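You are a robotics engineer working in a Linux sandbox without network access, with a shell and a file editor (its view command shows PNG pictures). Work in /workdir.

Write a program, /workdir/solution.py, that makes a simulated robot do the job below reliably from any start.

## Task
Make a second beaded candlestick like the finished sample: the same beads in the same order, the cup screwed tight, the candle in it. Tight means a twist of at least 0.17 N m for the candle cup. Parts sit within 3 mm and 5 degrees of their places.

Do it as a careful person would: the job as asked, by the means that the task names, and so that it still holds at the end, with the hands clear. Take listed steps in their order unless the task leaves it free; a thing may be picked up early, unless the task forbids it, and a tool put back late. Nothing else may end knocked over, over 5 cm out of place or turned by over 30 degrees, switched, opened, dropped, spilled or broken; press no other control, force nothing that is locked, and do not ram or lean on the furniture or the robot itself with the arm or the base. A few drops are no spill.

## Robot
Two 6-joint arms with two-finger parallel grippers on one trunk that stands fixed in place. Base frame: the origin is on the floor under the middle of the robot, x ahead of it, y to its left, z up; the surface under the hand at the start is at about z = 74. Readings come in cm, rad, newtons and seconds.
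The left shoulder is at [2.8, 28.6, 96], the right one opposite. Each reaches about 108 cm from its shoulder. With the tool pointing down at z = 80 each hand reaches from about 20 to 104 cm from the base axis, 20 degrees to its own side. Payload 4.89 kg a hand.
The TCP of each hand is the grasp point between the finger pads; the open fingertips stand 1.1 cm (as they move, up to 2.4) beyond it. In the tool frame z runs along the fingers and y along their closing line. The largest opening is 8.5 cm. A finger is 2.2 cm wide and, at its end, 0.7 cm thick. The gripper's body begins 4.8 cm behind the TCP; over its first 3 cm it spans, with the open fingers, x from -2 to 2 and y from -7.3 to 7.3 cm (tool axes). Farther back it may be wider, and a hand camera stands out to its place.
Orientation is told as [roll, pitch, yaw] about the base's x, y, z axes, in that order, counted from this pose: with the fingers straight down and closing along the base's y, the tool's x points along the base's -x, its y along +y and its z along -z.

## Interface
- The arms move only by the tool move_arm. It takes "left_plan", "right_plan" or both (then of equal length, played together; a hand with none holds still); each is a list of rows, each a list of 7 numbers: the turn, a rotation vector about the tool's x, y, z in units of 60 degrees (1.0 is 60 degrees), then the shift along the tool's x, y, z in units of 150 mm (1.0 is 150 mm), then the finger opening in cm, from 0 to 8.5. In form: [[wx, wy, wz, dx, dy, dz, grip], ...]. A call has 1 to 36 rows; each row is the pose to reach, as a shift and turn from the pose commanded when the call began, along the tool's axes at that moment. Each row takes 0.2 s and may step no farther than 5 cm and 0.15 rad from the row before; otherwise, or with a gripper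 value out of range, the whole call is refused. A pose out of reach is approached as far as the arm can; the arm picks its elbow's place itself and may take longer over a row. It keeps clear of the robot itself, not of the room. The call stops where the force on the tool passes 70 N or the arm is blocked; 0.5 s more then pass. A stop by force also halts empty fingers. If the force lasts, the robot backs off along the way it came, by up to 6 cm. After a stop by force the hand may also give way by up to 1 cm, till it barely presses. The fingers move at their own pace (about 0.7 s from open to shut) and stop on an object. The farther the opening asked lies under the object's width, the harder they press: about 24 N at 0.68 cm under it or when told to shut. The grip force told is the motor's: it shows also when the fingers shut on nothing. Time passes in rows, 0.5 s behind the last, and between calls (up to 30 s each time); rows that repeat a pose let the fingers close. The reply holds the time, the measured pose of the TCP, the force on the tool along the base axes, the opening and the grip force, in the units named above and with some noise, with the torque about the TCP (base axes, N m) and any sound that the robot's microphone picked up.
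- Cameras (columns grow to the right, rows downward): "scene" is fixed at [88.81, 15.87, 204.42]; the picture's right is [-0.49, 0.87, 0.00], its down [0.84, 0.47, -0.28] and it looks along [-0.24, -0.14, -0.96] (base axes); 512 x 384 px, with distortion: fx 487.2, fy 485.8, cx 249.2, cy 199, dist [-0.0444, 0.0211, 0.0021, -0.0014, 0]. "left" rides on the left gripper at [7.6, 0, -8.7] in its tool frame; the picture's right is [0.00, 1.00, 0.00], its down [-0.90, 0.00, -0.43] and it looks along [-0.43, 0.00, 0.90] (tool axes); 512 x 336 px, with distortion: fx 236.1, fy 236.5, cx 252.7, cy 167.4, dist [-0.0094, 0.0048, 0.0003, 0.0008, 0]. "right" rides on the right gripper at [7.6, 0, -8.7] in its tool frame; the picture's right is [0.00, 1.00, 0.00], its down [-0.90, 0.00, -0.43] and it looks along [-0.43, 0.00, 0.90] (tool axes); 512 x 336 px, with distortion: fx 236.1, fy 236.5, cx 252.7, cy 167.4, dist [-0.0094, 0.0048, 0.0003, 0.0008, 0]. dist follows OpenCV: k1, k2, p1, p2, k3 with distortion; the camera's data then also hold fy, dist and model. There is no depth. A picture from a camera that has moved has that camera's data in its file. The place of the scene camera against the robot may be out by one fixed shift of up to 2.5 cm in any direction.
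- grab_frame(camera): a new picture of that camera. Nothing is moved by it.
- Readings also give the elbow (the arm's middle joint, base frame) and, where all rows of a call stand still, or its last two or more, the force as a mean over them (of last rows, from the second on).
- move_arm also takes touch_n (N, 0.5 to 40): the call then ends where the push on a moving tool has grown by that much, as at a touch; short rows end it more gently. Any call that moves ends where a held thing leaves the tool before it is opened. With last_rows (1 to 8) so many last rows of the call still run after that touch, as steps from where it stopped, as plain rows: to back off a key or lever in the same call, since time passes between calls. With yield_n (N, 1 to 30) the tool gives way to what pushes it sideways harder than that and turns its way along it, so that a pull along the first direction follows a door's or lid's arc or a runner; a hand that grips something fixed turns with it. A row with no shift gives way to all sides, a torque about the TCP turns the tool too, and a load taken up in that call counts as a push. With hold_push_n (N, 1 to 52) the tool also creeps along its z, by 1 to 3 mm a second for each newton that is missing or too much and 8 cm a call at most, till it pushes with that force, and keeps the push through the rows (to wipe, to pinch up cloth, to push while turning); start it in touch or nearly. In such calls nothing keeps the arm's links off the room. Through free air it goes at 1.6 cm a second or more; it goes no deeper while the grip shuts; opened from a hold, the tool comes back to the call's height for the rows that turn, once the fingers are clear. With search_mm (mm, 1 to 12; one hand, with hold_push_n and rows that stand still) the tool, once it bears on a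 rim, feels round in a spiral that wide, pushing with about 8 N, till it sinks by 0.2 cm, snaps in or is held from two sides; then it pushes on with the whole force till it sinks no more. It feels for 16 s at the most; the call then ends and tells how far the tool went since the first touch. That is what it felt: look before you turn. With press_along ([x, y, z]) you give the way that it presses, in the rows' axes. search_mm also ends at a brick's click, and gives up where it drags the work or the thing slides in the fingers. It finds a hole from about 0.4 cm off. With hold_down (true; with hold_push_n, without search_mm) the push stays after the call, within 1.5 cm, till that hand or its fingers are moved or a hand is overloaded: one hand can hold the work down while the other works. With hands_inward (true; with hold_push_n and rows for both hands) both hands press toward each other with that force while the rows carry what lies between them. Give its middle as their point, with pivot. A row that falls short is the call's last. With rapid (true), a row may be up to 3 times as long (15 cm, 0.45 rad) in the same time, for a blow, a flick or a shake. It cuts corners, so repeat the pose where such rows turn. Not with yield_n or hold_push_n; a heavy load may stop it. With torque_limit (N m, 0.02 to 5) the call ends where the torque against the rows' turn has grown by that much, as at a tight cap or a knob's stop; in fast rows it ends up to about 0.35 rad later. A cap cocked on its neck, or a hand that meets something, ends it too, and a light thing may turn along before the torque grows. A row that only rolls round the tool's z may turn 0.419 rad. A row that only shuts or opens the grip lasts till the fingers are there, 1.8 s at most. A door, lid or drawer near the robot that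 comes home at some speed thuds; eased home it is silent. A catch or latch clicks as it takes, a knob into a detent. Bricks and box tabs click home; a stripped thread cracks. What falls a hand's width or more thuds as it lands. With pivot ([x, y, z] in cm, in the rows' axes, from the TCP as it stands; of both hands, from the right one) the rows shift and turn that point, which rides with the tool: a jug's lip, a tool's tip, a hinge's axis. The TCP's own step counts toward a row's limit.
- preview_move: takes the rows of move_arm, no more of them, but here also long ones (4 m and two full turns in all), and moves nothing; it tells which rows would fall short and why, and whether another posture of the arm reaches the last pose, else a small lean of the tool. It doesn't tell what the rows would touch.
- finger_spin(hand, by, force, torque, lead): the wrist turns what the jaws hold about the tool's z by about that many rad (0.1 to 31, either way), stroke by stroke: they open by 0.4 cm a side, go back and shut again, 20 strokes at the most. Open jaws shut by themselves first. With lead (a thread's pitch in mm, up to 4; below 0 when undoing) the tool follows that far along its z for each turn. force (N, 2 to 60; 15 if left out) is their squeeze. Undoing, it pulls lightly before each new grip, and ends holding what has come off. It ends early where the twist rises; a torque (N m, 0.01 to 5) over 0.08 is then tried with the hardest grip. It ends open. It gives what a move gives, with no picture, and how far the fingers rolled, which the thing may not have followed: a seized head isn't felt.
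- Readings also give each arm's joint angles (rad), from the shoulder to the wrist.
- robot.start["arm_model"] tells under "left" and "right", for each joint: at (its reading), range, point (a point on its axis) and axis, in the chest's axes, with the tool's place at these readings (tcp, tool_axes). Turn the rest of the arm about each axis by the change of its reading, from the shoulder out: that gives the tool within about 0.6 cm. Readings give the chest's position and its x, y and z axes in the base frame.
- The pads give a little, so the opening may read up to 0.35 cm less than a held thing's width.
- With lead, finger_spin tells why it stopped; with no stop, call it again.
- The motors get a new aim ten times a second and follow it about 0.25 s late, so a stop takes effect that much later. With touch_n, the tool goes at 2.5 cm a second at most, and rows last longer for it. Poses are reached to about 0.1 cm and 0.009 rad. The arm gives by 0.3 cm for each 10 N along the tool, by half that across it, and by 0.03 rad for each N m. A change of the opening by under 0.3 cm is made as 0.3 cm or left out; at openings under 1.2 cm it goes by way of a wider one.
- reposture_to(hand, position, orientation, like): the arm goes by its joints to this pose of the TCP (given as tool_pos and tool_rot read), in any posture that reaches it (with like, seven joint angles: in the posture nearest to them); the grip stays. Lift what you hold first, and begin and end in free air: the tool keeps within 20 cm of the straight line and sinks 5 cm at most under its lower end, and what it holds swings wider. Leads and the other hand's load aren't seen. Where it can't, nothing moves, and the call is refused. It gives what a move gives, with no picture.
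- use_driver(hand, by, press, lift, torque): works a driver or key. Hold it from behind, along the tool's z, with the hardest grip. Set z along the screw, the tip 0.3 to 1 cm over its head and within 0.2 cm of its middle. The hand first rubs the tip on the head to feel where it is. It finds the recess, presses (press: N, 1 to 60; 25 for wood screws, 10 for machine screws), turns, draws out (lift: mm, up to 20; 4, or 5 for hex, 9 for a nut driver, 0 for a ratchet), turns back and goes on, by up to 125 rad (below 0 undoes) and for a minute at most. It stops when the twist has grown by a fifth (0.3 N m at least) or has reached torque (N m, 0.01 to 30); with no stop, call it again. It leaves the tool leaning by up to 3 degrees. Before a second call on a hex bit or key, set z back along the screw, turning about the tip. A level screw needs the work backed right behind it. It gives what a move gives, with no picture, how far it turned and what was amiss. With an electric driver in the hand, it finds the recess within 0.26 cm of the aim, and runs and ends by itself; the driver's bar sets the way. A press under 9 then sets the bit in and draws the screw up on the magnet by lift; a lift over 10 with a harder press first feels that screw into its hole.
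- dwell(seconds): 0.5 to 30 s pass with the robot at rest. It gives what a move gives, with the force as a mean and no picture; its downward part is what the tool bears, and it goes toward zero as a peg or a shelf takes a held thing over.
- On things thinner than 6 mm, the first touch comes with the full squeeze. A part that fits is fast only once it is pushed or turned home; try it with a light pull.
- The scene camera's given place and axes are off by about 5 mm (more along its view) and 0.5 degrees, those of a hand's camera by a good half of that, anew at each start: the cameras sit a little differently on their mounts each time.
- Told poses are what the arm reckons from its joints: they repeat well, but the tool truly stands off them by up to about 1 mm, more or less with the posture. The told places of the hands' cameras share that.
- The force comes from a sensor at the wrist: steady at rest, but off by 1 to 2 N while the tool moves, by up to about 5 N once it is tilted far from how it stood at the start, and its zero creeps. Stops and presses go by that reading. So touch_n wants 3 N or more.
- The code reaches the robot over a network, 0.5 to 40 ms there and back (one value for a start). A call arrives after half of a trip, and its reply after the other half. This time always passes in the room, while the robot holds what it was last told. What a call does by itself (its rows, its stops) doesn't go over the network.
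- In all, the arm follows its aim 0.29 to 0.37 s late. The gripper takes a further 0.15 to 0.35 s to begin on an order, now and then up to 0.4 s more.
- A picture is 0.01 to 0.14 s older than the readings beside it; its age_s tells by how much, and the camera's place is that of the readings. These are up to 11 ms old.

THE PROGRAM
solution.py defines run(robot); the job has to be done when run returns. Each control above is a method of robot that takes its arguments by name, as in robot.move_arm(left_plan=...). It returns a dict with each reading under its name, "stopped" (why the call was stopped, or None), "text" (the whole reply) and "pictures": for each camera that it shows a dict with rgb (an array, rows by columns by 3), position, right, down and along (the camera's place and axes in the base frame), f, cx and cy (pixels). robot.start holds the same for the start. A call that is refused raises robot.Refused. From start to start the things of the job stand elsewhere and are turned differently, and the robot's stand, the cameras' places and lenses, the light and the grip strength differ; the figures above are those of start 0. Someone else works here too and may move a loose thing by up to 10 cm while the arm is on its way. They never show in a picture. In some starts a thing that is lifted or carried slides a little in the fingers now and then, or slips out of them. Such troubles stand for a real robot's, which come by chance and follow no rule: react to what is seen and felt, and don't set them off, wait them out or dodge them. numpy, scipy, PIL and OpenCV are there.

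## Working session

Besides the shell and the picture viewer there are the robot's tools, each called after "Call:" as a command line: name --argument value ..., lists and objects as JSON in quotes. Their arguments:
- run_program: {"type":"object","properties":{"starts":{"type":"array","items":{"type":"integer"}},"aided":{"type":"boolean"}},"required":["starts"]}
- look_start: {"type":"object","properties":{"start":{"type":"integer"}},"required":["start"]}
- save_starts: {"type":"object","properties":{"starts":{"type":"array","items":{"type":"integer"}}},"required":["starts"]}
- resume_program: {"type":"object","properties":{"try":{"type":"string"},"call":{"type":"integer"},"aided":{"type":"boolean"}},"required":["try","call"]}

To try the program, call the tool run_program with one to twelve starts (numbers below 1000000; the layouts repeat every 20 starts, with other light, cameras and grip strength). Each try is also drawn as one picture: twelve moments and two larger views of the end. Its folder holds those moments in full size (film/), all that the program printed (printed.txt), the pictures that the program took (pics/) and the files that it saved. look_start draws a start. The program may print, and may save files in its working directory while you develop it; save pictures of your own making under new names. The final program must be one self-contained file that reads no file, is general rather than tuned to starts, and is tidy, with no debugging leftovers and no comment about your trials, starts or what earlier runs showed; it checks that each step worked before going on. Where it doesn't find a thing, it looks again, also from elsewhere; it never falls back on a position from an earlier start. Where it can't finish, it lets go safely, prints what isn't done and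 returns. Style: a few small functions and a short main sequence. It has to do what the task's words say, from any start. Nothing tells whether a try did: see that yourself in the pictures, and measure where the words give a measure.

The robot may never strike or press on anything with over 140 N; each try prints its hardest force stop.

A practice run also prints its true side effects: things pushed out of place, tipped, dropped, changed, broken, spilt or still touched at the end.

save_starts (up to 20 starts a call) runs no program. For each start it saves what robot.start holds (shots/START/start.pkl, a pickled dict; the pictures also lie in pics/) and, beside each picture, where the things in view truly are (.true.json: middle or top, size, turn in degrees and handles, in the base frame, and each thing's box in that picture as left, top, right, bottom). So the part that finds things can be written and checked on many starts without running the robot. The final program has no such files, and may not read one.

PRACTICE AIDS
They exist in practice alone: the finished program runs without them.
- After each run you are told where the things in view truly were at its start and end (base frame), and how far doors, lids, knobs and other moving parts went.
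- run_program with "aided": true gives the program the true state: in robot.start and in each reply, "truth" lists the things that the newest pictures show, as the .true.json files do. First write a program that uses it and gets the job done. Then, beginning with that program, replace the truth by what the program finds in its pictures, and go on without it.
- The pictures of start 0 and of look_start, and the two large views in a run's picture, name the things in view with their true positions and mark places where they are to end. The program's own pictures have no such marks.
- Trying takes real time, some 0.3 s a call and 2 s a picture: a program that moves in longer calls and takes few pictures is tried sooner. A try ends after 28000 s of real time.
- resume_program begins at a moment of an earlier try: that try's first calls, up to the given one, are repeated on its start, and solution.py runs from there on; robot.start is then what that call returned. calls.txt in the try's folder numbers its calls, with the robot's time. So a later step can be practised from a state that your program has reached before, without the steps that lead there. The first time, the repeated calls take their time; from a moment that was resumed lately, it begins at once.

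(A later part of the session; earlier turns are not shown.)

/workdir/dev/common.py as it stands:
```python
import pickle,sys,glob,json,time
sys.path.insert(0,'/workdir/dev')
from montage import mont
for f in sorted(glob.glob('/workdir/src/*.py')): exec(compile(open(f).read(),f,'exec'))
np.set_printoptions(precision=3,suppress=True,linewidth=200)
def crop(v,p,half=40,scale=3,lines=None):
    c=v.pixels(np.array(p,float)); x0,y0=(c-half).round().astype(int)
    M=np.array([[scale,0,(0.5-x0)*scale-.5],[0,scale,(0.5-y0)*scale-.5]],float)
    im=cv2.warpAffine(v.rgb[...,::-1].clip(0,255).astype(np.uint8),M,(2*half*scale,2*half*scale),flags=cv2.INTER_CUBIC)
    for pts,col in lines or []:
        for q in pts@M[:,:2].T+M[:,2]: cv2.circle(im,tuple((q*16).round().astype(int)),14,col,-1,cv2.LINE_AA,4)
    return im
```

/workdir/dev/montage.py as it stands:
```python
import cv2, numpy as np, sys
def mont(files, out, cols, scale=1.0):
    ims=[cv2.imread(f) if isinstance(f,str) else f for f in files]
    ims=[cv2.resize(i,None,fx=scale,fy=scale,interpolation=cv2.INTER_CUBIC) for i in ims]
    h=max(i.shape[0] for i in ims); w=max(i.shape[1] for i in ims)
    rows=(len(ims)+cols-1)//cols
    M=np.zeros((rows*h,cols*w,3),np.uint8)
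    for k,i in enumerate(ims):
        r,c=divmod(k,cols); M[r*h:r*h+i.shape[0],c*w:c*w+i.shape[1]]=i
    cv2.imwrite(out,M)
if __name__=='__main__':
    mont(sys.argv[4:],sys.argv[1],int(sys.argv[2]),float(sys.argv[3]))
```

```bash
cd /workdir; cat runs/006*/printed.txt; sed -i "s/runs\/005\*/runs\/006*/; s/d\[-2:\]/d[-3:]/g; s/'93'/'100'/g" dev/bundle.py; python3 dev/bundle.py gamma | head -1;  python3 dev/bundle.py log | head -1; python3 dev/bundle.py lin intr | head -17; python3 dev/bundle.py lin
```

```text
gamma {'foot': 0.339, 'round': 0.394, 'disc': 0.291, 'small': 0.317, 'cup': 0.478, 'barrel': 0.241, 'candle': 0.333}
log {'foot': 0.392, 'round': 0.468, 'disc': 0.379, 'small': 0.442, 'cup': 0.55, 'barrel': 0.279, 'candle': 0.373}
lin {'foot': 0.318, 'round': 0.286, 'disc': 0.283, 'small': 0.257, 'cup': 0.517, 'barrel': 0.257, 'candle': 0.334}
('100', 'left') [-0.347 -0.057  0.254  0.211 -0.353 -0.305 -0.108 -1.056 -0.446]
('100', 'right') [ 0.118  0.019 -0.058 -0.217  0.005  0.276 -0.036  1.187  0.055]
('122', 'left') [-0.032 -0.007  0.592  0.095  0.076 -0.17  -0.25  -0.27  -0.656]
('122', 'right') [ 0.059 -0.036 -0.168 -0.233  0.41  -0.166  2.004  0.401 -3.074]
('143', 'left') [-0.134 -0.261  0.174  0.056 -0.319  0.122 -0.712 -0.763 -0.58 ]
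('143', 'right') [ 0.128  0.101 -0.185 -0.084 -0.367 -0.621 -0.005 -0.076 -0.002]
('166', 'left') [-0.035  0.044 -0.033  0.108 -0.458 -0.141 -0.954 -0.899 -1.059]
('166', 'right') [-0.239 -0.184  0.249 -0.239  0.365 -0.431 -0.249 -0.468 -1.625]
('188', 'left') [ 0.033 -0.015  0.407  0.085  0.025  0.564 -0.154  0.064 -0.039]
('188', 'right') [-0.144  0.234  0.298  0.012  0.661  0.383  0.041 -0.12  -0.211]
('211', 'left') [-0.157 -0.145  0.368 -0.107  0.372 -0.168 -0.598 -0.57  -0.825]
('211', 'right') [ 0.148 -0.122 -0.473  0.094  0.472 -0.4   -1.153  0.468  0.512]
('232', 'left') [-0.357  0.071  0.322 -0.407 -0.006  0.277 -0.132  0.568 -1.152]
('232', 'right') [ 0.111 -0.014 -0.     0.049 -0.251 -0.393  1.562 -0.709 -2.235]
('257', 'left') [-0.251 -0.069  0.679 -0.031 -0.016 -0.047 -0.336  0.013 -0.473]
('257', 'right') [ 0.276  0.218 -0.278  0.358  0.173  0.277 -0.244  0.252 -0.856]
lin {'foot': 0.341, 'round': 0.287, 'disc': 0.286, 'small': 0.261, 'cup': 0.502, 'barrel': 0.259, 'candle': 0.314}
('100', 'left') [-0.338 -0.033  0.221 -0.097 -0.516 -0.474 -0.    -0.    -0.   ]
('100', 'right') [ 0.134  0.01  -0.067  0.152 -0.022  0.428  0.     0.     0.   ]
('122', 'left') [-0.028 -0.002  0.542  0.034 -0.084 -0.208 -0.    -0.    -0.   ]
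('122', 'right') [-0.125 -0.032  0.102 -0.054 -0.674 -0.102  0.     0.    -0.   ]
('143', 'left') [-0.098 -0.238  0.052 -0.117 -0.436  0.08  -0.    -0.     0.   ]
('143', 'right') [ 0.126  0.103 -0.187 -0.097 -0.353 -0.63   0.    -0.     0.   ]
('166', 'left') [-0.007  0.075 -0.203 -0.067 -0.596 -0.229 -0.    -0.    -0.   ]
('166', 'right') [-0.25  -0.17   0.194 -0.341 -0.108 -0.463 -0.    -0.    -0.   ]
('188', 'left') [ 0.044 -0.015  0.384  0.117  0.012  0.574 -0.     0.     0.   ]
('188', 'right') [-0.147  0.234  0.298 -0.028  0.582  0.372  0.    -0.    -0.   ]
('211', 'left') [-0.116 -0.127  0.265 -0.204  0.039 -0.212 -0.    -0.    -0.   ]
('211', 'right') [ 0.29  -0.137 -0.687  0.25   0.516 -0.303 -0.    -0.     0.   ]
('232', 'left') [-0.359  0.059  0.276 -0.295 -0.352  0.345  0.     0.    -0.   ]
('232', 'right') [ 0.001  0.018  0.18  -0.076 -1.062 -0.437  0.    -0.    -0.   ]
('257', 'left') [-0.235 -0.073  0.619 -0.047 -0.157 -0.055 -0.     0.    -0.   ]
('257', 'right') [ 0.289  0.22  -0.333  0.453 -0.115  0.291 -0.     0.    -0.   ]
round {'R': 1.435, 'Re': 0.842, 'h': 2.369, 'hole': 0.372}
small {'R': 1.138, 'Re': 0.729, 'h': 1.767, 'hole': 0.372}
barrel {'R': 1.212, 'Re': 0.854, 'h': 2.465, 'hole': 0.367}
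disc {'R': 1.893, 'Re': 1.538, 'rz': 0.344, 'h': 1.191, 'hole': 0.372}
cup {'rb': 0.837, 'zb': -0.779, 'R': 1.893, 'z1': -0.468, 'z2': -0.305, 'rs': 1.442, 'ri': 1.17, 'top': 1.775}
candle {'R': 1.05, 'z1': 3.053, 'r2': 0.3, 'z2': 3.65}
foot {'R': 5.072, 'z1': 1.37, 'zm': 2.0, 'rr': 0.286, 'tip': 18.517, 'rt': 0.23}
obj err rms [0.037 0.033 0.015]
('100', 'pink disc bead', (85.0, 15.6, 75.0)) 14 [0.173 0.162 0.971] 13.7
('100', 'candle cup', (65.0, -25.4, 75.8)) 102 [ 0.72  -0.667 -0.193] 101.1
('122', 'black disc bead', (56.8, -14.3, 75.0)) 16 [0.221 0.2   0.955] 17.3
('122', 'candle cup', (65.1, -19.6, 75.8)) 102 [ 0.91  -0.344 -0.231] 103.4
('143', 'small orange bead', (85.8, 5.0, 75.1)) 62 [-0.578  0.631  0.518] 58.8
('166', 'small orange bead', (73.3, -0.6, 75.1)) 136 [-0.229 -0.696 -0.68 ] 132.9
('166', 'candle cup', (58.7, -10.2, 75.8)) 102 [ 0.738  0.645 -0.201] 101.6
('211', 'pink disc bead', (92.3, 21.1, 75.2)) 22 [ 0.252 -0.253  0.934] 20.9
('211', 'candle cup', (67.0, -6.7, 75.8)) 102 [ 0.747 -0.634 -0.199] 101.5
('232', 'white disc bead', (87.1, 27.8, 75.0)) 14 [0.166 0.166 0.972] 13.6
('257', 'small yellow bead', (76.8, 21.8, 75.1)) 81 [-0.645  0.739  0.196] 78.7
('257', 'candle cup', (75.3, -5.7, 75.8)) 102 [ 0.751  0.632 -0.193] 101.1
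```

```bash
cd /workdir && ls -la . src dev runs && cat src/*.py
```

```text
.:
total 56
drwxr-xr-x  9 agent agent  4096 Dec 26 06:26 .
drwxr-xr-x 22 root  root   4096 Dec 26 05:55 ..
drwxr-xr-x  2 agent agent  4096 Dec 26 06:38 dev
drwxr-xr-x  2 agent agent  4096 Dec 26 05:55 pics
drwxr-xr-x 18 agent agent  4096 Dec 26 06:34 runs
drwxr-xr-x 22 agent agent  4096 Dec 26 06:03 shots
-rw-r--r--  1 agent agent 14699 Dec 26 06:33 solution.py
drwxr-xr-x  2 agent agent  4096 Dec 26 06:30 src
drwxr-xr-x  3 agent agent  4096 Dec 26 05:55 start0
drwxr-xr-x  2 agent agent  4096 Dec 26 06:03 view

dev:
total 136
drwxr-xr-x 2 agent agent  4096 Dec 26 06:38 .
drwxr-xr-x 9 agent agent  4096 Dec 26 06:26 ..
-rw-r--r-- 1 agent agent  8175 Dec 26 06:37 bundle.py
-rw-r--r-- 1 agent agent 32665 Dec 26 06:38 bundle_gamma.pkl
-rw-r--r-- 1 agent agent 32665 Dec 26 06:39 bundle_lin.pkl
-rw-r--r-- 1 agent agent 32665 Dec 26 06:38 bundle_log.pkl
-rw-r--r-- 1 agent agent  2949 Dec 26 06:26 collect.py
-rw-r--r-- 1 agent agent   711 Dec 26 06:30 common.py
-rw-r--r-- 1 agent agent  1992 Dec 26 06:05 lib0.py
-rw-r--r-- 1 agent agent   589 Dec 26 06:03 montage.py
-rw-r--r-- 1 agent agent   505 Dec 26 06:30 t1.py
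-rw-r--r-- 1 agent agent   924 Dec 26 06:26 t_kin.py

runs:
total 72
drwxr-xr-x 18 agent agent 4096 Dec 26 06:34 .
drwxr-xr-x  9 agent agent 4096 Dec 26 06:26 ..
drwxr-xr-x  4 agent agent 4096 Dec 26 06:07 002_start0
drwxr-xr-x  4 agent agent 4096 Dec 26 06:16 003_start3
drwxr-xr-x  4 agent agent 4096 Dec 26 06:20 004_start3
drwxr-xr-x  4 agent agent 4096 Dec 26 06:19 004_start5
drwxr-xr-x  4 agent agent 4096 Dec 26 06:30 005_start21
drwxr-xr-x  4 agent agent 4096 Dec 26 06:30 005_start47
drwxr-xr-x  4 agent agent 4096 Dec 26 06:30 005_start70
drwxr-xr-x  4 agent agent 4096 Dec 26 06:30 005_start93
drwxr-xr-x  4 agent agent 4096 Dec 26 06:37 006_start100
drwxr-xr-x  4 agent agent 4096 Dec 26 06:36 006_start122
drwxr-xr-x  4 agent agent 4096 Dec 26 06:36 006_start143
drwxr-xr-x  4 agent agent 4096 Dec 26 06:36 006_start166
drwxr-xr-x  4 agent agent 4096 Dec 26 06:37 006_start188
drwxr-xr-x  4 agent agent 4096 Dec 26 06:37 006_start211
drwxr-xr-x  4 agent agent 4096 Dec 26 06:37 006_start232
drwxr-xr-x  4 agent agent 4096 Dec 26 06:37 006_start257

src:
total 28
drwxr-xr-x 2 agent agent  4096 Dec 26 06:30 .
drwxr-xr-x 9 agent agent  4096 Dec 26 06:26 ..
-rw-r--r-- 1 agent agent   928 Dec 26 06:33 10_base.py
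-rw-r--r-- 1 agent agent  1540 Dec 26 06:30 20_view.py
-rw-r--r-- 1 agent agent 10822 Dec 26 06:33 40_arm.py
import cv2
import numpy as np
from numpy.linalg import norm
from scipy.spatial.transform import Rotation

UP = np.array([0.0, 0.0, 1.0])
TOOL_DOWN = np.diag([-1.0, 1.0, -1.0])
OPEN = 8.5
TABLE = 74.0
SETTLE = 2                      # rows at rest before a picture


class Failed(Exception):
    """A step that could not be done."""


def unit(v):
    return v / (norm(v, axis=-1, keepdims=True) + 1e-12)


def turn(rotvec):
    return Rotation.from_rotvec(rotvec).as_matrix()


def rotvec(matrix):
    return Rotation.from_matrix(matrix).as_rotvec()


def dot(a, b):
    return (a * b).sum(-1)


def frame(axis):
    """A rotation whose z is the given axis."""
    x = unit(np.cross([0, 1, 0] if abs(axis[1]) < 0.9 else [1, 0, 0], axis))
    return np.stack([x, np.cross(axis, x), axis], 1)


def circle(count):
    angle = np.arange(count) * 2 * np.pi / count
    return np.stack([np.cos(angle), np.sin(angle), 0 * angle], 1)


# ---------------------------------------------------------------- pictures

class View:
    """A picture with its camera. axes has the picture's right, down and viewing direction as columns."""

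    def __init__(self, picture):
        self.rgb = np.asarray(picture["rgb"], np.float32)
        self.eye = np.array(picture["position"], float)
        self.axes = np.array([picture["right"], picture["down"], picture["along"]], float).T
        self.focal = np.array([picture["f"], picture.get("fy", picture["f"])])
        self.middle = np.array([picture["cx"], picture["cy"]])
        self.dist = np.array(picture.get("dist", np.zeros(5)), float)

    def pixels(self, points):
        local = (points - self.eye) @ self.axes
        x, y = np.moveaxis(local[..., :2] / np.maximum(local[..., 2:], 0.5), -1, 0)
        k1, k2, p1, p2, k3 = self.dist
        r = np.minimum(x * x + y * y, 2.5)
        gain = 1 + r * (k1 + r * (k2 + r * k3)) + 2 * (p1 * y + p2 * x)
        return np.stack([x * gain + p2 * r, y * gain + p1 * r], -1) * self.focal + self.middle

    def shows(self, pixels, border=2):
        return ((pixels >= border) & (pixels < np.array(self.rgb.shape[1::-1]) - 1 - border)).all(-1)

    def sample(self, pixels, image=None):
        flat = pixels.reshape(-1, pixels.shape[-2], 2).astype(np.float32)
        found = cv2.remap(self.rgb if image is None else image, flat, None, cv2.INTER_LINEAR,
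                          borderMode=cv2.BORDER_REPLICATE)
        return found.reshape(pixels.shape[:-1] + found.shape[2:])


# ---------------------------------------------------------------- arms

def finger_reach(opening):
    """How far the fingertips stand beyond the TCP; they swing on an arc."""
    return 1.1 + 5.7 * (np.sqrt(1 - (opening / 11.43 - 0.1045) ** 2) - 0.768)


def hand_balls(opening):
    """Balls (x, y, z, radius) in the tool frame that cover the hand; the first twelve are the fingers."""
    half, tip = opening / 2, finger_reach(opening)
    fingers = [(x, s * (half + r), tip - back, r + 0.1) for s in (-1, 1) for x in (-0.6, 0.6)
               for back, r in ((0.5, 0.4), (1.5, 0.65), (2.8, 0.7))]
    links = [(0, s * y, z, r) for s in (-1, 1)
             for y, z, r in ((half + 1.8, tip - 5, 1.6), (half / 2 + 4, -4.6, 1.9), (5.2, -7, 2.1), (2, -7.6, 2.4))]
    wrist = [(0, 0, z, 4.2) for z in (-12, -16, -20, -24, -27.5)]
    return np.array(fingers + links + wrist + [(8.3, 0, -10, 2.1), (5.5, 0, -11.6, 1), (-4, 0, -10, 2.7)])


def gap_to(balls, obstacles):
    """Least gap between balls (..., n, 4) and upright cylinders (x, y, radius, top)."""
    side = norm(balls[..., None, :2] - obstacles[:, :2], axis=-1) - obstacles[:, 2]
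    over = balls[..., 2:3] - obstacles[:, 3]
    gap = np.hypot(np.maximum(side, 0), np.maximum(over, 0)) + np.minimum(np.maximum(side, over), 0)
    return (gap - balls[..., 3:]).min((-1, -2))


class Arm:
    """Kinematics, clearance and moves of one arm. pos and rot are the pose that it was last told."""

    def __init__(self, robot, name):
        self.robot, self.name, self.side = robot, name, 1 if name == "left" else -1
        model = robot.start["arm_model"][name]
        point = np.array(model["point"] + [model["tcp"]]) + robot.start["chest position"]
        self.base, self.limits = point[0], np.array(model["range"])[[0, 1, 3, 4, 5, 6]]
        self.across = (point[[1, 4, 5]] - point[0]) @ model["axis"][1]
        self.upper, self.fore = norm(np.cross(point[[3, 4]] - point[[1, 3]], model["axis"][1]), axis=1)
        self.knuckle, self.tool = np.abs(np.array(model["axis"][5:]) @ (point[7] - point[5]))
        self.opening, self.load = OPEN, np.zeros((0, 4))
        self.take(robot.start, stopped=True)

    def take(self, reply, stopped):
        """Note a reply. After a stop the arm's aim is where it stands."""
        self.reply = reply
        pos = np.array(reply[self.name + "_tool_pos"], float)
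        rot = Rotation.from_euler("xyz", reply[self.name + "_tool_rot"]).as_matrix() @ TOOL_DOWN
        self.measured = pos, rot
        share = 1 if stopped else 0.15
        if stopped:
            self.pos, self.rot = pos, rot
        self.pos = self.pos + share * (pos - self.pos)
        self.rot = turn(share * rotvec(rot @ self.rot.T)) @ self.rot

    def reading(self, what):
        return np.array(self.reply[f"{self.name}_{what}"])

    def joints(self, pos, rot):
        """Joint angles for tool poses, with the elbow up; NaN where out of reach or near a limit."""
        x, z = rot[..., 0], rot[..., 2]
        wrist = pos - self.tool * z - self.base
        with np.errstate(invalid="ignore"):
            azimuth = np.arctan2(wrist[..., 1], wrist[..., 0]) - np.arcsin(self.across[2] / norm(wrist[..., :2], axis=-1))
            out = np.stack([np.cos(azimuth), np.sin(azimuth), 0 * azimuth], -1)
            across = np.cross(UP, out)
            knuckle = unit(np.cross(z, across))
            wrist = wrist - self.knuckle * knuckle
            far, high = dot(wrist, out), wrist[..., 2]
            elbow = np.arccos((far ** 2 + high ** 2 - self.upper ** 2 - self.fore ** 2) / (2 * self.upper * self.fore))
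        shoulder = np.arctan2(far, high) - np.arctan2(self.fore * np.sin(elbow), self.upper + self.fore * np.cos(elbow))
        q = np.stack([-self.side * azimuth, shoulder, elbow,
                      shoulder + elbow + np.arctan2(knuckle[..., 2], dot(knuckle, out)),
                      np.arccos(np.clip(-self.side * dot(z, across), -1, 1)),
                      -self.side * np.arctan2(dot(np.cross(x, knuckle), z), -dot(x, knuckle))], -1)
        good = ((q > self.limits[:, 0] + 0.08) & (q < self.limits[:, 1] - 0.08)).all(-1)
        return np.where((good & (elbow > 0.2) & (np.sin(q[..., 4]) > 0.35))[..., None], q, np.nan)

    def links(self, q):
        """Tool positions, tool rotations and balls that cover the arm, for rows of joint angles."""
        q = q.T[..., None]
        out = np.concatenate([np.cos(q[0]), -self.side * np.sin(q[0]), 0 * q[0]], 1)
        across = np.cross(UP, out)

        def leaning(angle):
            return np.sin(angle) * out + np.cos(angle) * UP

        elbow = self.base + self.upper * leaning(q[1])
        wrist = elbow + self.fore * leaning(q[1] + q[2])
        knuckle = leaning(q[1] + q[2] - q[3] + np.pi / 2)
        z = np.sin(q[4]) * np.cross(across, knuckle) - self.side * np.cos(q[4]) * across
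        x = -np.cos(q[5]) * knuckle + self.side * np.sin(q[5]) * np.cross(z, knuckle)
        upper, fore, hand = (across * a for a in self.across)
        centres = [self.base + upper + t * (elbow - self.base) for t in (0.5, 0.75, 1)]
        centres += [elbow + fore + t * (wrist - elbow) for t in np.linspace(0, 1, 8)]
        centres += [wrist + fore + t * (hand - fore) for t in (-0.25, 0.5)]
        centres += [wrist + hand + t * knuckle for t in (-2, 2, 6)]
        radii = np.broadcast_to(np.array([7] * 4 + [5] * 8 + [4.4] * 4)[:, None], (len(x), 16, 1))
        return (wrist + hand + self.knuckle * knuckle + self.tool * z, np.stack([x, np.cross(z, x), z], -1),
                np.concatenate([np.stack(centres, 1), radii], -1))

    def clearance(self, q, obstacles, opening=None):
        """Least gap of arm, hand and load to the obstacles; behind the fingers also to the table and the trunk."""
        pos, rot, arm = self.links(q)
        local = np.concatenate([self.load, hand_balls(self.opening if opening is None else opening)])
        hand = np.repeat(local[None], len(q), 0)
        hand[..., :3] = pos[:, None] + local[:, :3] @ rot.transpose(0, 2, 1)
        balls = np.concatenate([hand, arm], 1)
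        body = balls[:, len(self.load) + 12:]
        floor = (body[..., 2] - body[..., 3]).min(1) - TABLE - 1.0
        trunk = (np.maximum(hand[..., 0] - 23, hand[..., 2] - 92) - hand[..., 3]).min(1)
        return np.minimum(gap_to(balls, obstacles), np.minimum(floor, trunk))

    def rate(self, pos, rot, obstacles, opening=None, margin=1.0):
        """Cost of each pose, from the way there and the lack of room; infinite if it can't be taken."""
        q = self.joints(pos, rot)
        cost, good = np.full(len(q), np.inf), np.isfinite(q[:, 0])
        if good.any():
            gap = self.clearance(q[good], obstacles, opening)
            cramped = np.maximum(0, 1 - gap / (margin + 2)) + np.maximum(0, 0.5 - q[good, 2])
            way = np.abs(q[good] - self.angles()).max(1)
            cost[good] = np.where(gap > margin, 0.3 * way + cramped + 0.1 * np.abs(q[good, 5]), np.inf)
        return cost

    def angles(self):
        return self.reading("joint angles")[[0, 1, 3, 4, 5, 6]]

    def follow(self, positions, rotations, **options):
        """Go through the poses, one for each row. Tells whether the last one was reached without a stop."""
        while len(positions):
            turns = rotvec(self.rot.T @ rotations[:36])
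            count = np.argmax(np.append(norm(turns, axis=1) > 2.9, True))
            rows = [[*(w / np.radians(60)), *((p - self.pos) @ self.rot / 15), self.opening]
                    for w, p in zip(turns[:count], positions)]
            reply = self.robot.move_arm(**{self.name + "_plan": np.array(rows).tolist()}, **options)
            self.pos, self.rot = positions[count - 1], rotations[count - 1]
            stopped = bool(reply["stopped"]) or norm(reply[self.name + "_tool_pos"] - self.pos) > 0.6
            self.take(reply, stopped)
            if stopped:
                return False
            positions, rotations = positions[count:], rotations[count:]
        return True

    def line(self, pos, rot=None, step=2.5, hold=0, **options):
        """Move the TCP straight, in rows of at most step."""
        swing = np.zeros(3) if rot is None else rotvec(rot @ self.rot.T)
        count = int(max(norm(pos - self.pos) / step, norm(swing) / 0.12)) + 1
        share = np.minimum(np.arange(1, count + hold + 1) / count, 1)[:, None]
        return self.follow(self.pos + share * (pos - self.pos), turn(share * swing) @ self.rot, **options)

    def grip(self, opening):
        self.opening = opening
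        self.line(self.pos)
        return float(self.reading("grip_width"))

    def route(self, goal, obstacles):
        """Joint angles, row by row, of the shortest clear way, raised at either end as far as needed."""
        start = self.joints(self.pos, self.rot)
        start = start if np.isfinite(start[0]) else self.angles()
        ends = np.array([start, goal])
        span = norm((self.links(ends)[0] - self.base)[:, :2], axis=1) - self.knuckle
        raised = np.array([0, -1, 0, -1, 0, 0]) / span[:, None]
        best, best_gap = None, -np.inf
        wanted = min(2.0, self.clearance(ends, obstacles).min() - 0.1)
        lifts = (0, 4, 9, 15, 23, 33)
        for first, last in sorted(((a, b) for a in lifts for b in lifts), key=sum):
            corners = [start, start + first * raised[0], goal + last * raised[1], goal]
            path = np.concatenate([np.linspace(a, b, 60) for a, b in zip(corners, corners[1:])])
            pos, rot, _ = self.links(path)
            steps = np.maximum(norm(np.diff(pos, axis=0), axis=1) / 4.2,
                               norm(rotvec(rot[1:] @ rot[:-1].transpose(0, 2, 1)), axis=1) / 0.135)
            done = np.append(0, np.cumsum(steps + 1e-9))
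            pace = np.repeat([0.4] + [1.0] * int(done[-1]) + [0.6, 0.2], 2)
            marks = done[-1] * np.cumsum(pace) / pace.sum()
            path = np.stack([np.interp(marks, done, angle) for angle in path.T], 1)
            gap = self.clearance(path, obstacles).min()
            if gap > best_gap:
                best, best_gap = path[1::2], gap
            if gap >= wanted:
                break
        if best_gap < min(wanted, 0.5):
            raise Failed(f"no clear way for the {self.name} arm")
        return best

    def travel(self, pos, rot, obstacles, opening=None):
        """Go to a pose through free air."""
        goal = self.joints(pos, rot)
        if not np.isfinite(goal[0]):
            raise Failed(f"a pose is out of the {self.name} arm's reach")
        self.opening = self.opening if opening is None else opening
        path = np.concatenate([self.route(goal, obstacles), [goal] * SETTLE])
        if not self.follow(*self.links(path)[:2]):
            raise Failed(f"the {self.name} arm was stopped on its way")
```

```bash
cd /workdir && cat dev/common.py dev/collect.py dev/bundle.py
```

```text
import pickle,sys,glob,json,time
sys.path.insert(0,'/workdir/dev')
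from montage import mont
for f in sorted(glob.glob('/workdir/src/*.py')): exec(compile(open(f).read(),f,'exec'))
np.set_printoptions(precision=3,suppress=True,linewidth=200)
def crop(v,p,half=40,scale=3,lines=None):
    c=v.pixels(np.array(p,float)); x0,y0=(c-half).round().astype(int)
    M=np.array([[scale,0,(0.5-x0)*scale-.5],[0,scale,(0.5-y0)*scale-.5]],float)
    im=cv2.warpAffine(v.rgb[...,::-1].clip(0,255).astype(np.uint8),M,(2*half*scale,2*half*scale),flags=cv2.INTER_CUBIC)
    for pts,col in lines or []:
        for q in pts@M[:,:2].T+M[:,2]: cv2.circle(im,tuple((q*16).round().astype(int)),14,col,-1,cv2.LINE_AA,4)
    return im
import pickle
LEANS = [(0, 0, 0)] + [np.radians(a) * d for a, n in ((15, 8), (30, 12), (45, 12)) for d in circle(n)]
STANCES = np.array([turn(l) @ turn(UP * np.radians(y)) @ TOOL_DOWN for l in LEANS for y in range(0, 360, 15)])
def run(robot):
    A={n:Arm(robot,n) for n in('left','right')}; log=[]
    T={t['name']:t for t in robot.start['truth']}
    def obst():
        o=[]
        for n,t in T.items():
            x,y,z=t['centre']
            if 'board' in n: continue
            if 'candlestick' in n: o+=[(x,y,5.1,76.4),(x,y,1.9 if 'sample' in n else .4,t['foot_top_z'][1])]
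            else: o.append((x,y,t['size'][0]/2,z+t['size'][2]/2))
        return np.array(o)
    def snap(a,tag):
        r=robot.grab_frame(camera=a.name)
        for t in r['truth']: T[t['name']]=t
        log.append(dict(tag=tag,cam=a.name,pic=dict(r['pictures'][a.name]),truth=r['truth'],pose=a.measured,w=float(a.reading('grip_width'))))
    def look(a,tag,p,local,want=None,w=1.0):
        pos=p-STANCES@np.array(local,float)
        c=a.rate(pos,STANCES,obst(),margin=0.8)
        c+= 3*np.arccos(-STANCES[:,2,2].clip(-1,1)) if want is None else 3*norm(rotvec(STANCES@want.T),axis=1)
        k=np.argmin(c)
        if not np.isfinite(c[k]): print('no view',tag); return
        try: a.travel(pos[k],STANCES[k],obst()); snap(a,tag)
        except Failed as e: print(tag,e)
    foot=np.array(T['bare candlestick foot']['centre'])
    def park(a):
        az=np.arctan2(*(foot-a.base)[1::-1])+a.side*np.radians(50)
        a.travel(a.base+[44*np.cos(az),44*np.sin(az),16],turn(UP*az)@TOOL_DOWN,obst())
    park(A['left']); park(A['right'])
    r=robot.grab_frame(camera='scene'); log.append(dict(tag='scene',cam='scene',pic=dict(r['pictures']['scene']),truth=r['truth']))
    for t in r['truth']: T[t['name']]=t
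    for n,a in A.items():
        b=np.array(T['beige bead board' if n=='left' else 'grey bead board']['centre'])
        look(a,'survey',b,[-2,0,33])
        tip=foot+[0,0,9.3]
        for yaw,pitch in ((0,0),(60,0),(-60,0),(0,-30),(0,25)):
            look(a,'foot',tip,[0,0,4.5],turn(UP*np.radians(yaw))@turn([0,-np.radians(pitch),0])@TOOL_DOWN)
        names=['teal round bead','small yellow bead','pink disc bead','small orange bead','white disc bead'] if n=='left' else ['black disc bead','white barrel bead','purple round bead','candle cup','candle']
        for m in names:
            for local in ([7.6,0,8],[0,0,5.5])+(([2,0,6],) if m in('candle cup','candle') else ()):
                c=np.array(T[m]['centre'])+([0,0,3] if m=='candle' else 0)
                look(a,m,c,local,turn(UP*np.radians(75))@TOOL_DOWN if local[0]==2 else None)
        if n=='right':
            s=np.array(T['finished sample candlestick']['centre'])
            for yaw in (0,-50):
                look(a,'sample',s+[0,0,-2],[-3,0,13],turn(UP*np.radians(yaw))@turn([0,-np.radians(30),0])@TOOL_DOWN)
        park(a)
    pickle.dump(log,open('log.pkl','wb'))
from common import *
import scipy.sparse as sp, scipy.sparse.linalg as spl
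MODE=sys.argv[1] if len(sys.argv)>1 else 'gamma'
INTR=len(sys.argv)>2
def bead(R,Re,h,p):
    t=np.linspace(-np.pi/2,np.pi/2,17)
    if p=='disc':
        a=np.linspace(0,np.pi/2,8); rz=Re[1]; rr=R-Re[0]
        up=np.stack([Re[0]+rr*np.cos(a),h/2-rz+rz*np.sin(a)],1); return np.concatenate([up*[1,-1],up])
    z=np.sin(t); return np.stack([np.sqrt(R*R-(R*R-Re*Re)*z*z) if p=='ell' else R-(R-Re)*z*z,z*h/2],1)
SH={'round':(dict(R=1.45,Re=.73,h=2.5,hole=.39),lambda R,Re,h,hole:([bead(R,Re,h,'ell')],[(hole,h/2-.03,1),(hole,.03-h/2,-1)])),
 'small':(dict(R=1.15,Re=.65,h=1.9,hole=.39),lambda R,Re,h,hole:([bead(R,Re,h,'ell')],[(hole,h/2-.03,1),(hole,.03-h/2,-1)])),
 'barrel':(dict(R=1.2,Re=.8,h=2.6,hole=.39),lambda R,Re,h,hole:([bead(R,Re,h,'par')],[(hole,h/2-.03,1),(hole,.03-h/2,-1)])),
 'disc':(dict(R=1.9,Re=1.45,rz=.45,h=1.3,hole=.39),lambda R,Re,rz,h,hole:([bead(R,(Re,rz),h,'disc')],[(hole,h/2-.03,1),(hole,.03-h/2,-1)])),
 'cup':(dict(rb=.8,zb=-.75,R=1.9,z1=-.45,z2=-.3,rs=1.45,ri=1.13,top=1.8),lambda rb,zb,R,z1,z2,rs,ri,top:([[(rb-.05,-1.8),(rb,-1.75),(rb,zb)],[(rb,zb),(R,z1),(R,z2)],[(rs,z2),(rs,top-.08),(rs-.08,top)]],[(ri,top-.04,1)])),
 'candle':(dict(R=1.05,z1=3.1,r2=.3,z2=3.65),lambda R,z1,r2,z2:([[(R,-2.8),(R,z1),(r2,z2)]],[])),
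 'foot':(dict(R=5.1,z1=1.2,zm=2.0,rr=.3,tip=18.6,rt=.24),lambda R,z1,zm,rr,tip,rt:([[(R,0),(R,z1),(3,zm),(.3,2.35)],[(rr,2.35),(rr,tip-.1),(rt,tip)]],[]))}
def kind(n):
    for k in('round','small','barrel','disc','cup','foot'):
        if k in n: return k
    return 'candle' if n=='candle' else None
C=circle(48)
def rev(p):
    p=np.array(p,float); return (p[:,None,:1]*C+p[:,None,1:]*UP).reshape(-1,3)
def clouds(k,par):
    so,ho=SH[k][1](*par); return [rev(p) for p in so],[(rev([h[:2]]),h[2]) for h in ho]
def outl(v,k,par,c,B):
    so,ho=clouds(k,par); allc=so+[h for h,_ in ho]; off=np.cumsum([0]+[len(x) for x in allc])
    ez=(v.eye-c)@B[:,2]; out=[]; hulls=[]
    order=list(np.argsort([abs(x[:,2].mean()-ez) for x in so]))+[len(so)+i for i,(h,e) in enumerate(ho) if e*unit(v.eye-c-h.mean(0)@B.T)@B[:,2]>.35]
    for i in order:
        px=v.pixels(c+allc[i]@B.T); o=cv2.convexHull(px.astype(np.float32),returnPoints=False)[:,0]; lp=np.append(o,o[0])
        seg=np.diff(px[lp],axis=0); ln=np.append(0,np.cumsum(norm(seg,axis=1))); m=np.arange(0,ln[-1],2.)
        j=np.searchsorted(ln,m,'right')-1; a=(m-ln[j])/norm(seg[j],axis=1); p=px[lp[j]]+a[:,None]*seg[j]; n=unit(seg[j])[:,::-1]*[1,-1]
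        ok=v.shows(p,5)
        if i<len(so):
            for h in hulls: ok&=np.array([cv2.pointPolygonTest(h,(float(q[0]),float(q[1])),True)<-1.5 for q in p])
            hulls.append(px[o].astype(np.float32))
        ok&=~((p[:,1]>195)&(np.abs(p[:,0]-253)>70))&(p[:,1]<300)
        out.append(np.column_stack([lp[j]+off[i],lp[j+1]+off[i],a,n,np.full(len(a),i)])[ok])
    return np.concatenate(out)
def pts(k,par,c,B,o):
    so,ho=clouds(k,par); cl=np.concatenate(so+[h for h,_ in ho])
    return c+(cl[o[:,0].astype(int)]*(1-o[:,2:3])+cl[o[:,1].astype(int)]*o[:,2:3])@B.T
def edges(v,p,n,reach):
    offs=np.arange(-reach-1,reach+1.01,.25); t=n[:,::-1]*[1,-1]
    strip=sum(v.sample(p[:,None]+offs[:,None]*n[:,None]+s*t[:,None],v.sm) for s in(-.8,0,.8))/3
    def peak(st,centre,sig):
        g=norm(st[:,4:]-st[:,:-4],axis=-1); o=offs[2:-2]
        k=np.argmax((g*np.exp(-.5*((o-centre[:,None])/sig)**2))[:,2:-2],1)+2; r=np.arange(len(k))
        a,b,c=g[r,k-2],g[r,k],g[r,k+2]; d=.25*(a-c)/np.minimum(a-2*b+c,-1e-6)
        return o[k]+d.clip(-.5,.5),b*(np.abs(d)<.5)
    if MODE=='log': return peak(np.log(strip+15)*100,np.zeros(len(p)),reach)
    e,s=peak(strip,np.zeros(len(p)),reach)
    if MODE=='lin': e,_=peak(strip**2.2,e,1.5)
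    return e,s
def cam(l,x):
    v=l['v']; pos,rot=l['pose']; Rr=turn(rot@x[3:6]/100)
    v.eye=l['eye']+rot@x[:3]; v.axes=Rr@l['axes']; v.focal=l['focal']*(1+x[6]/100); v.middle=l['middle']+x[7:9]
    return v
cams={};objs={};blocks=[]
for d in sorted(glob.glob('runs/006*')):
    for l in pickle.load(open(d+'/log.pkl','rb')):
        if l['cam']=='scene': continue
        v=l['v']=View(l['pic']); v.sm=cv2.GaussianBlur(v.rgb,(0,0),.5); l.update(eye=v.eye,axes=v.axes,focal=v.focal,middle=v.middle,ck=(d[-3:],l['cam']))
        cams[l['ck']]=np.zeros(9)
        for t in l['truth']:
            k=kind(t['name'])
            if not k: continue
            c=np.array(t['centre'])-([0,0,9.3] if k=='foot' else 0); px=v.pixels(c)
            if not v.shows(px,15) or norm(c-v.eye)>(40 if k=='foot' else 27) or (px[1]>195 and abs(px[0]-253)>55) or px[1]>280: continue
            key=(d[-3:],t['name'],tuple(t['centre']))
            objs.setdefault(key,dict(k=k,c=c.copy(),B=np.eye(3),true=c,tilt=t['tilt'])); blocks.append((l,key))
shp={k:np.array(list(v[0].values())) for k,v in SH.items()}; shp0={k:v.copy() for k,v in shp.items()}
def score(l,o,c,B):
    v=cam(l,cams[l['ck']]); ol=outl(v,o['k'],shp[o['k']],c,B); p=v.pixels(pts(o['k'],shp[o['k']],c,B,ol)); n=ol[:,3:5]
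    return np.minimum(norm(v.sample((p+n)[None],v.sm)-v.sample((p-n)[None],v.sm),axis=-1),40).sum() if len(p) else 0
def solve(reach,free_shape,free_cam=True):
    idx={};N=0
    for key,n in [(k,9) for k in cams]+[(k,5) for k in objs]+[(k,len(v)) for k,v in shp.items()]: idx[key]=np.arange(N,N+n); N+=n
    H=np.zeros((N,N)); g=np.zeros(N); st={}
    for l,key in blocks:
        o=objs[key]; k=o['k']; x=cams[l['ck']]; v=cam(l,x); par=shp[k]
        if o.get('skip'): continue
        ol=outl(v,k,par,o['c'],o['B'])
        if len(ol)<10: continue
        P=pts(k,par,o['c'],o['B'],ol); p=v.pixels(P); n=ol[:,3:5]; e,s=edges(v,p,n,reach)
        w=np.minimum(s/12,1)**2/(1+(e/(reach/6))**2)**2
        J=[dot(cam(l,x+1e-3*d).pixels(P)-p,n) for d in np.eye(9)]; v=cam(l,x)
        J+=[dot(v.pixels(P+1e-3*d)-p,n) for d in np.eye(3)]+[dot(v.pixels(P+1e-3*np.cross(o['B'][:,i],P-o['c']))-p,n) for i in(0,1)]
        J+=[dot(v.pixels(pts(k,par+1e-3*d,o['c'],o['B'],ol))-p,n) for d in np.eye(len(par))]
        J=np.array(J).T/1e-3; ii=np.concatenate([idx[l['ck']],idx[key],idx[k]])
        H[np.ix_(ii,ii)]+=J.T@(J*w[:,None]); g[ii]+=J.T@(w*e); st.setdefault(k,[]).append(np.abs(e[s>6]))
        l.setdefault('dbg',{})[key]=(p,p+e[:,None]*n)
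    def prior(ii,sig,dev): H[ii,ii]+=1/np.asarray(sig)**2; g[ii]-=dev/np.asarray(sig)**2
    for k,x in cams.items(): prior(idx[k],[.3]*3+[.4]*3+([1,2,2] if INTR and reach<4 else [1e-4]*3),x)
    for k,o in objs.items(): prior(idx[k],[.03]*3+([1e-4]*2 if o['tilt'] in(0,180) else [.3]*2),np.append(o['c']-o['true'],[0,0]))
    for k in shp: prior(idx[k],.1 if free_shape else 1e-4,shp[k]-shp0[k])
    dx=np.linalg.solve(H,g)
    for k in cams: cams[k]=cams[k]+dx[idx[k]]
    for k,o in objs.items(): d=dx[idx[k]]; o['c']=o['c']+d[:3]; o['B']=turn(o['B'][:,:2]@d[3:])@o['B']
    for k in shp: shp[k]=shp[k]+dx[idx[k]]
    return {k:round(float(np.median(np.concatenate(v))),3) for k,v in st.items()}
for o in objs.values(): o['skip']=o['tilt'] not in(0,180)
for r in (7,7,6,5,4,3,3): solve(r,False)
for key,o in objs.items():
    if o['skip']:
        Bs=[frame(np.sin(np.radians(o['tilt']))*d+np.cos(np.radians(o['tilt']))*UP) for d in circle(36)]
        o['B']=Bs[np.argmax([sum(score(l,o,o['c'],B) for l,k in blocks if k==key) for B in Bs])]; o['skip']=False
for r in (3,3,3): solve(r,False)
for r in (3,3,2.5,2.5,2.5,2.5,2.5,2.5): s=solve(r,True)
print(MODE,s)
for k,x in cams.items(): print(k,x)
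for k,v in shp.items(): print(k,{n:round(float(a),3) for n,a in zip(SH[k][0],v)})
print('obj err rms',np.sqrt(np.mean([(o['c']-o['true'])**2 for o in objs.values()],0)))
for k,o in objs.items():
    if o['tilt'] not in(0,180): print(k,o['tilt'],o['B'][:,2],np.degrees(np.arccos(o['B'][2,2])).round(1))
pickle.dump((cams,objs,shp),open('dev/bundle_%s.pkl'%MODE,'wb'))
ims=[crop(cam(l,cams[l['ck']]),objs[key]['c']+(UP*3 if objs[key]['k']=='foot' else 0),45,3,[(l['dbg'][key][0],(0,0,255))]) for l,key in blocks if key[1]==l['tag'] and key[0]=='100' or (l['tag']=='foot' and 'foot' in key[1] and key[0]=='100' and l['cam']=='left') if key in l.get('dbg',{})]
mont(ims[:28],'view/a.png',7)
```

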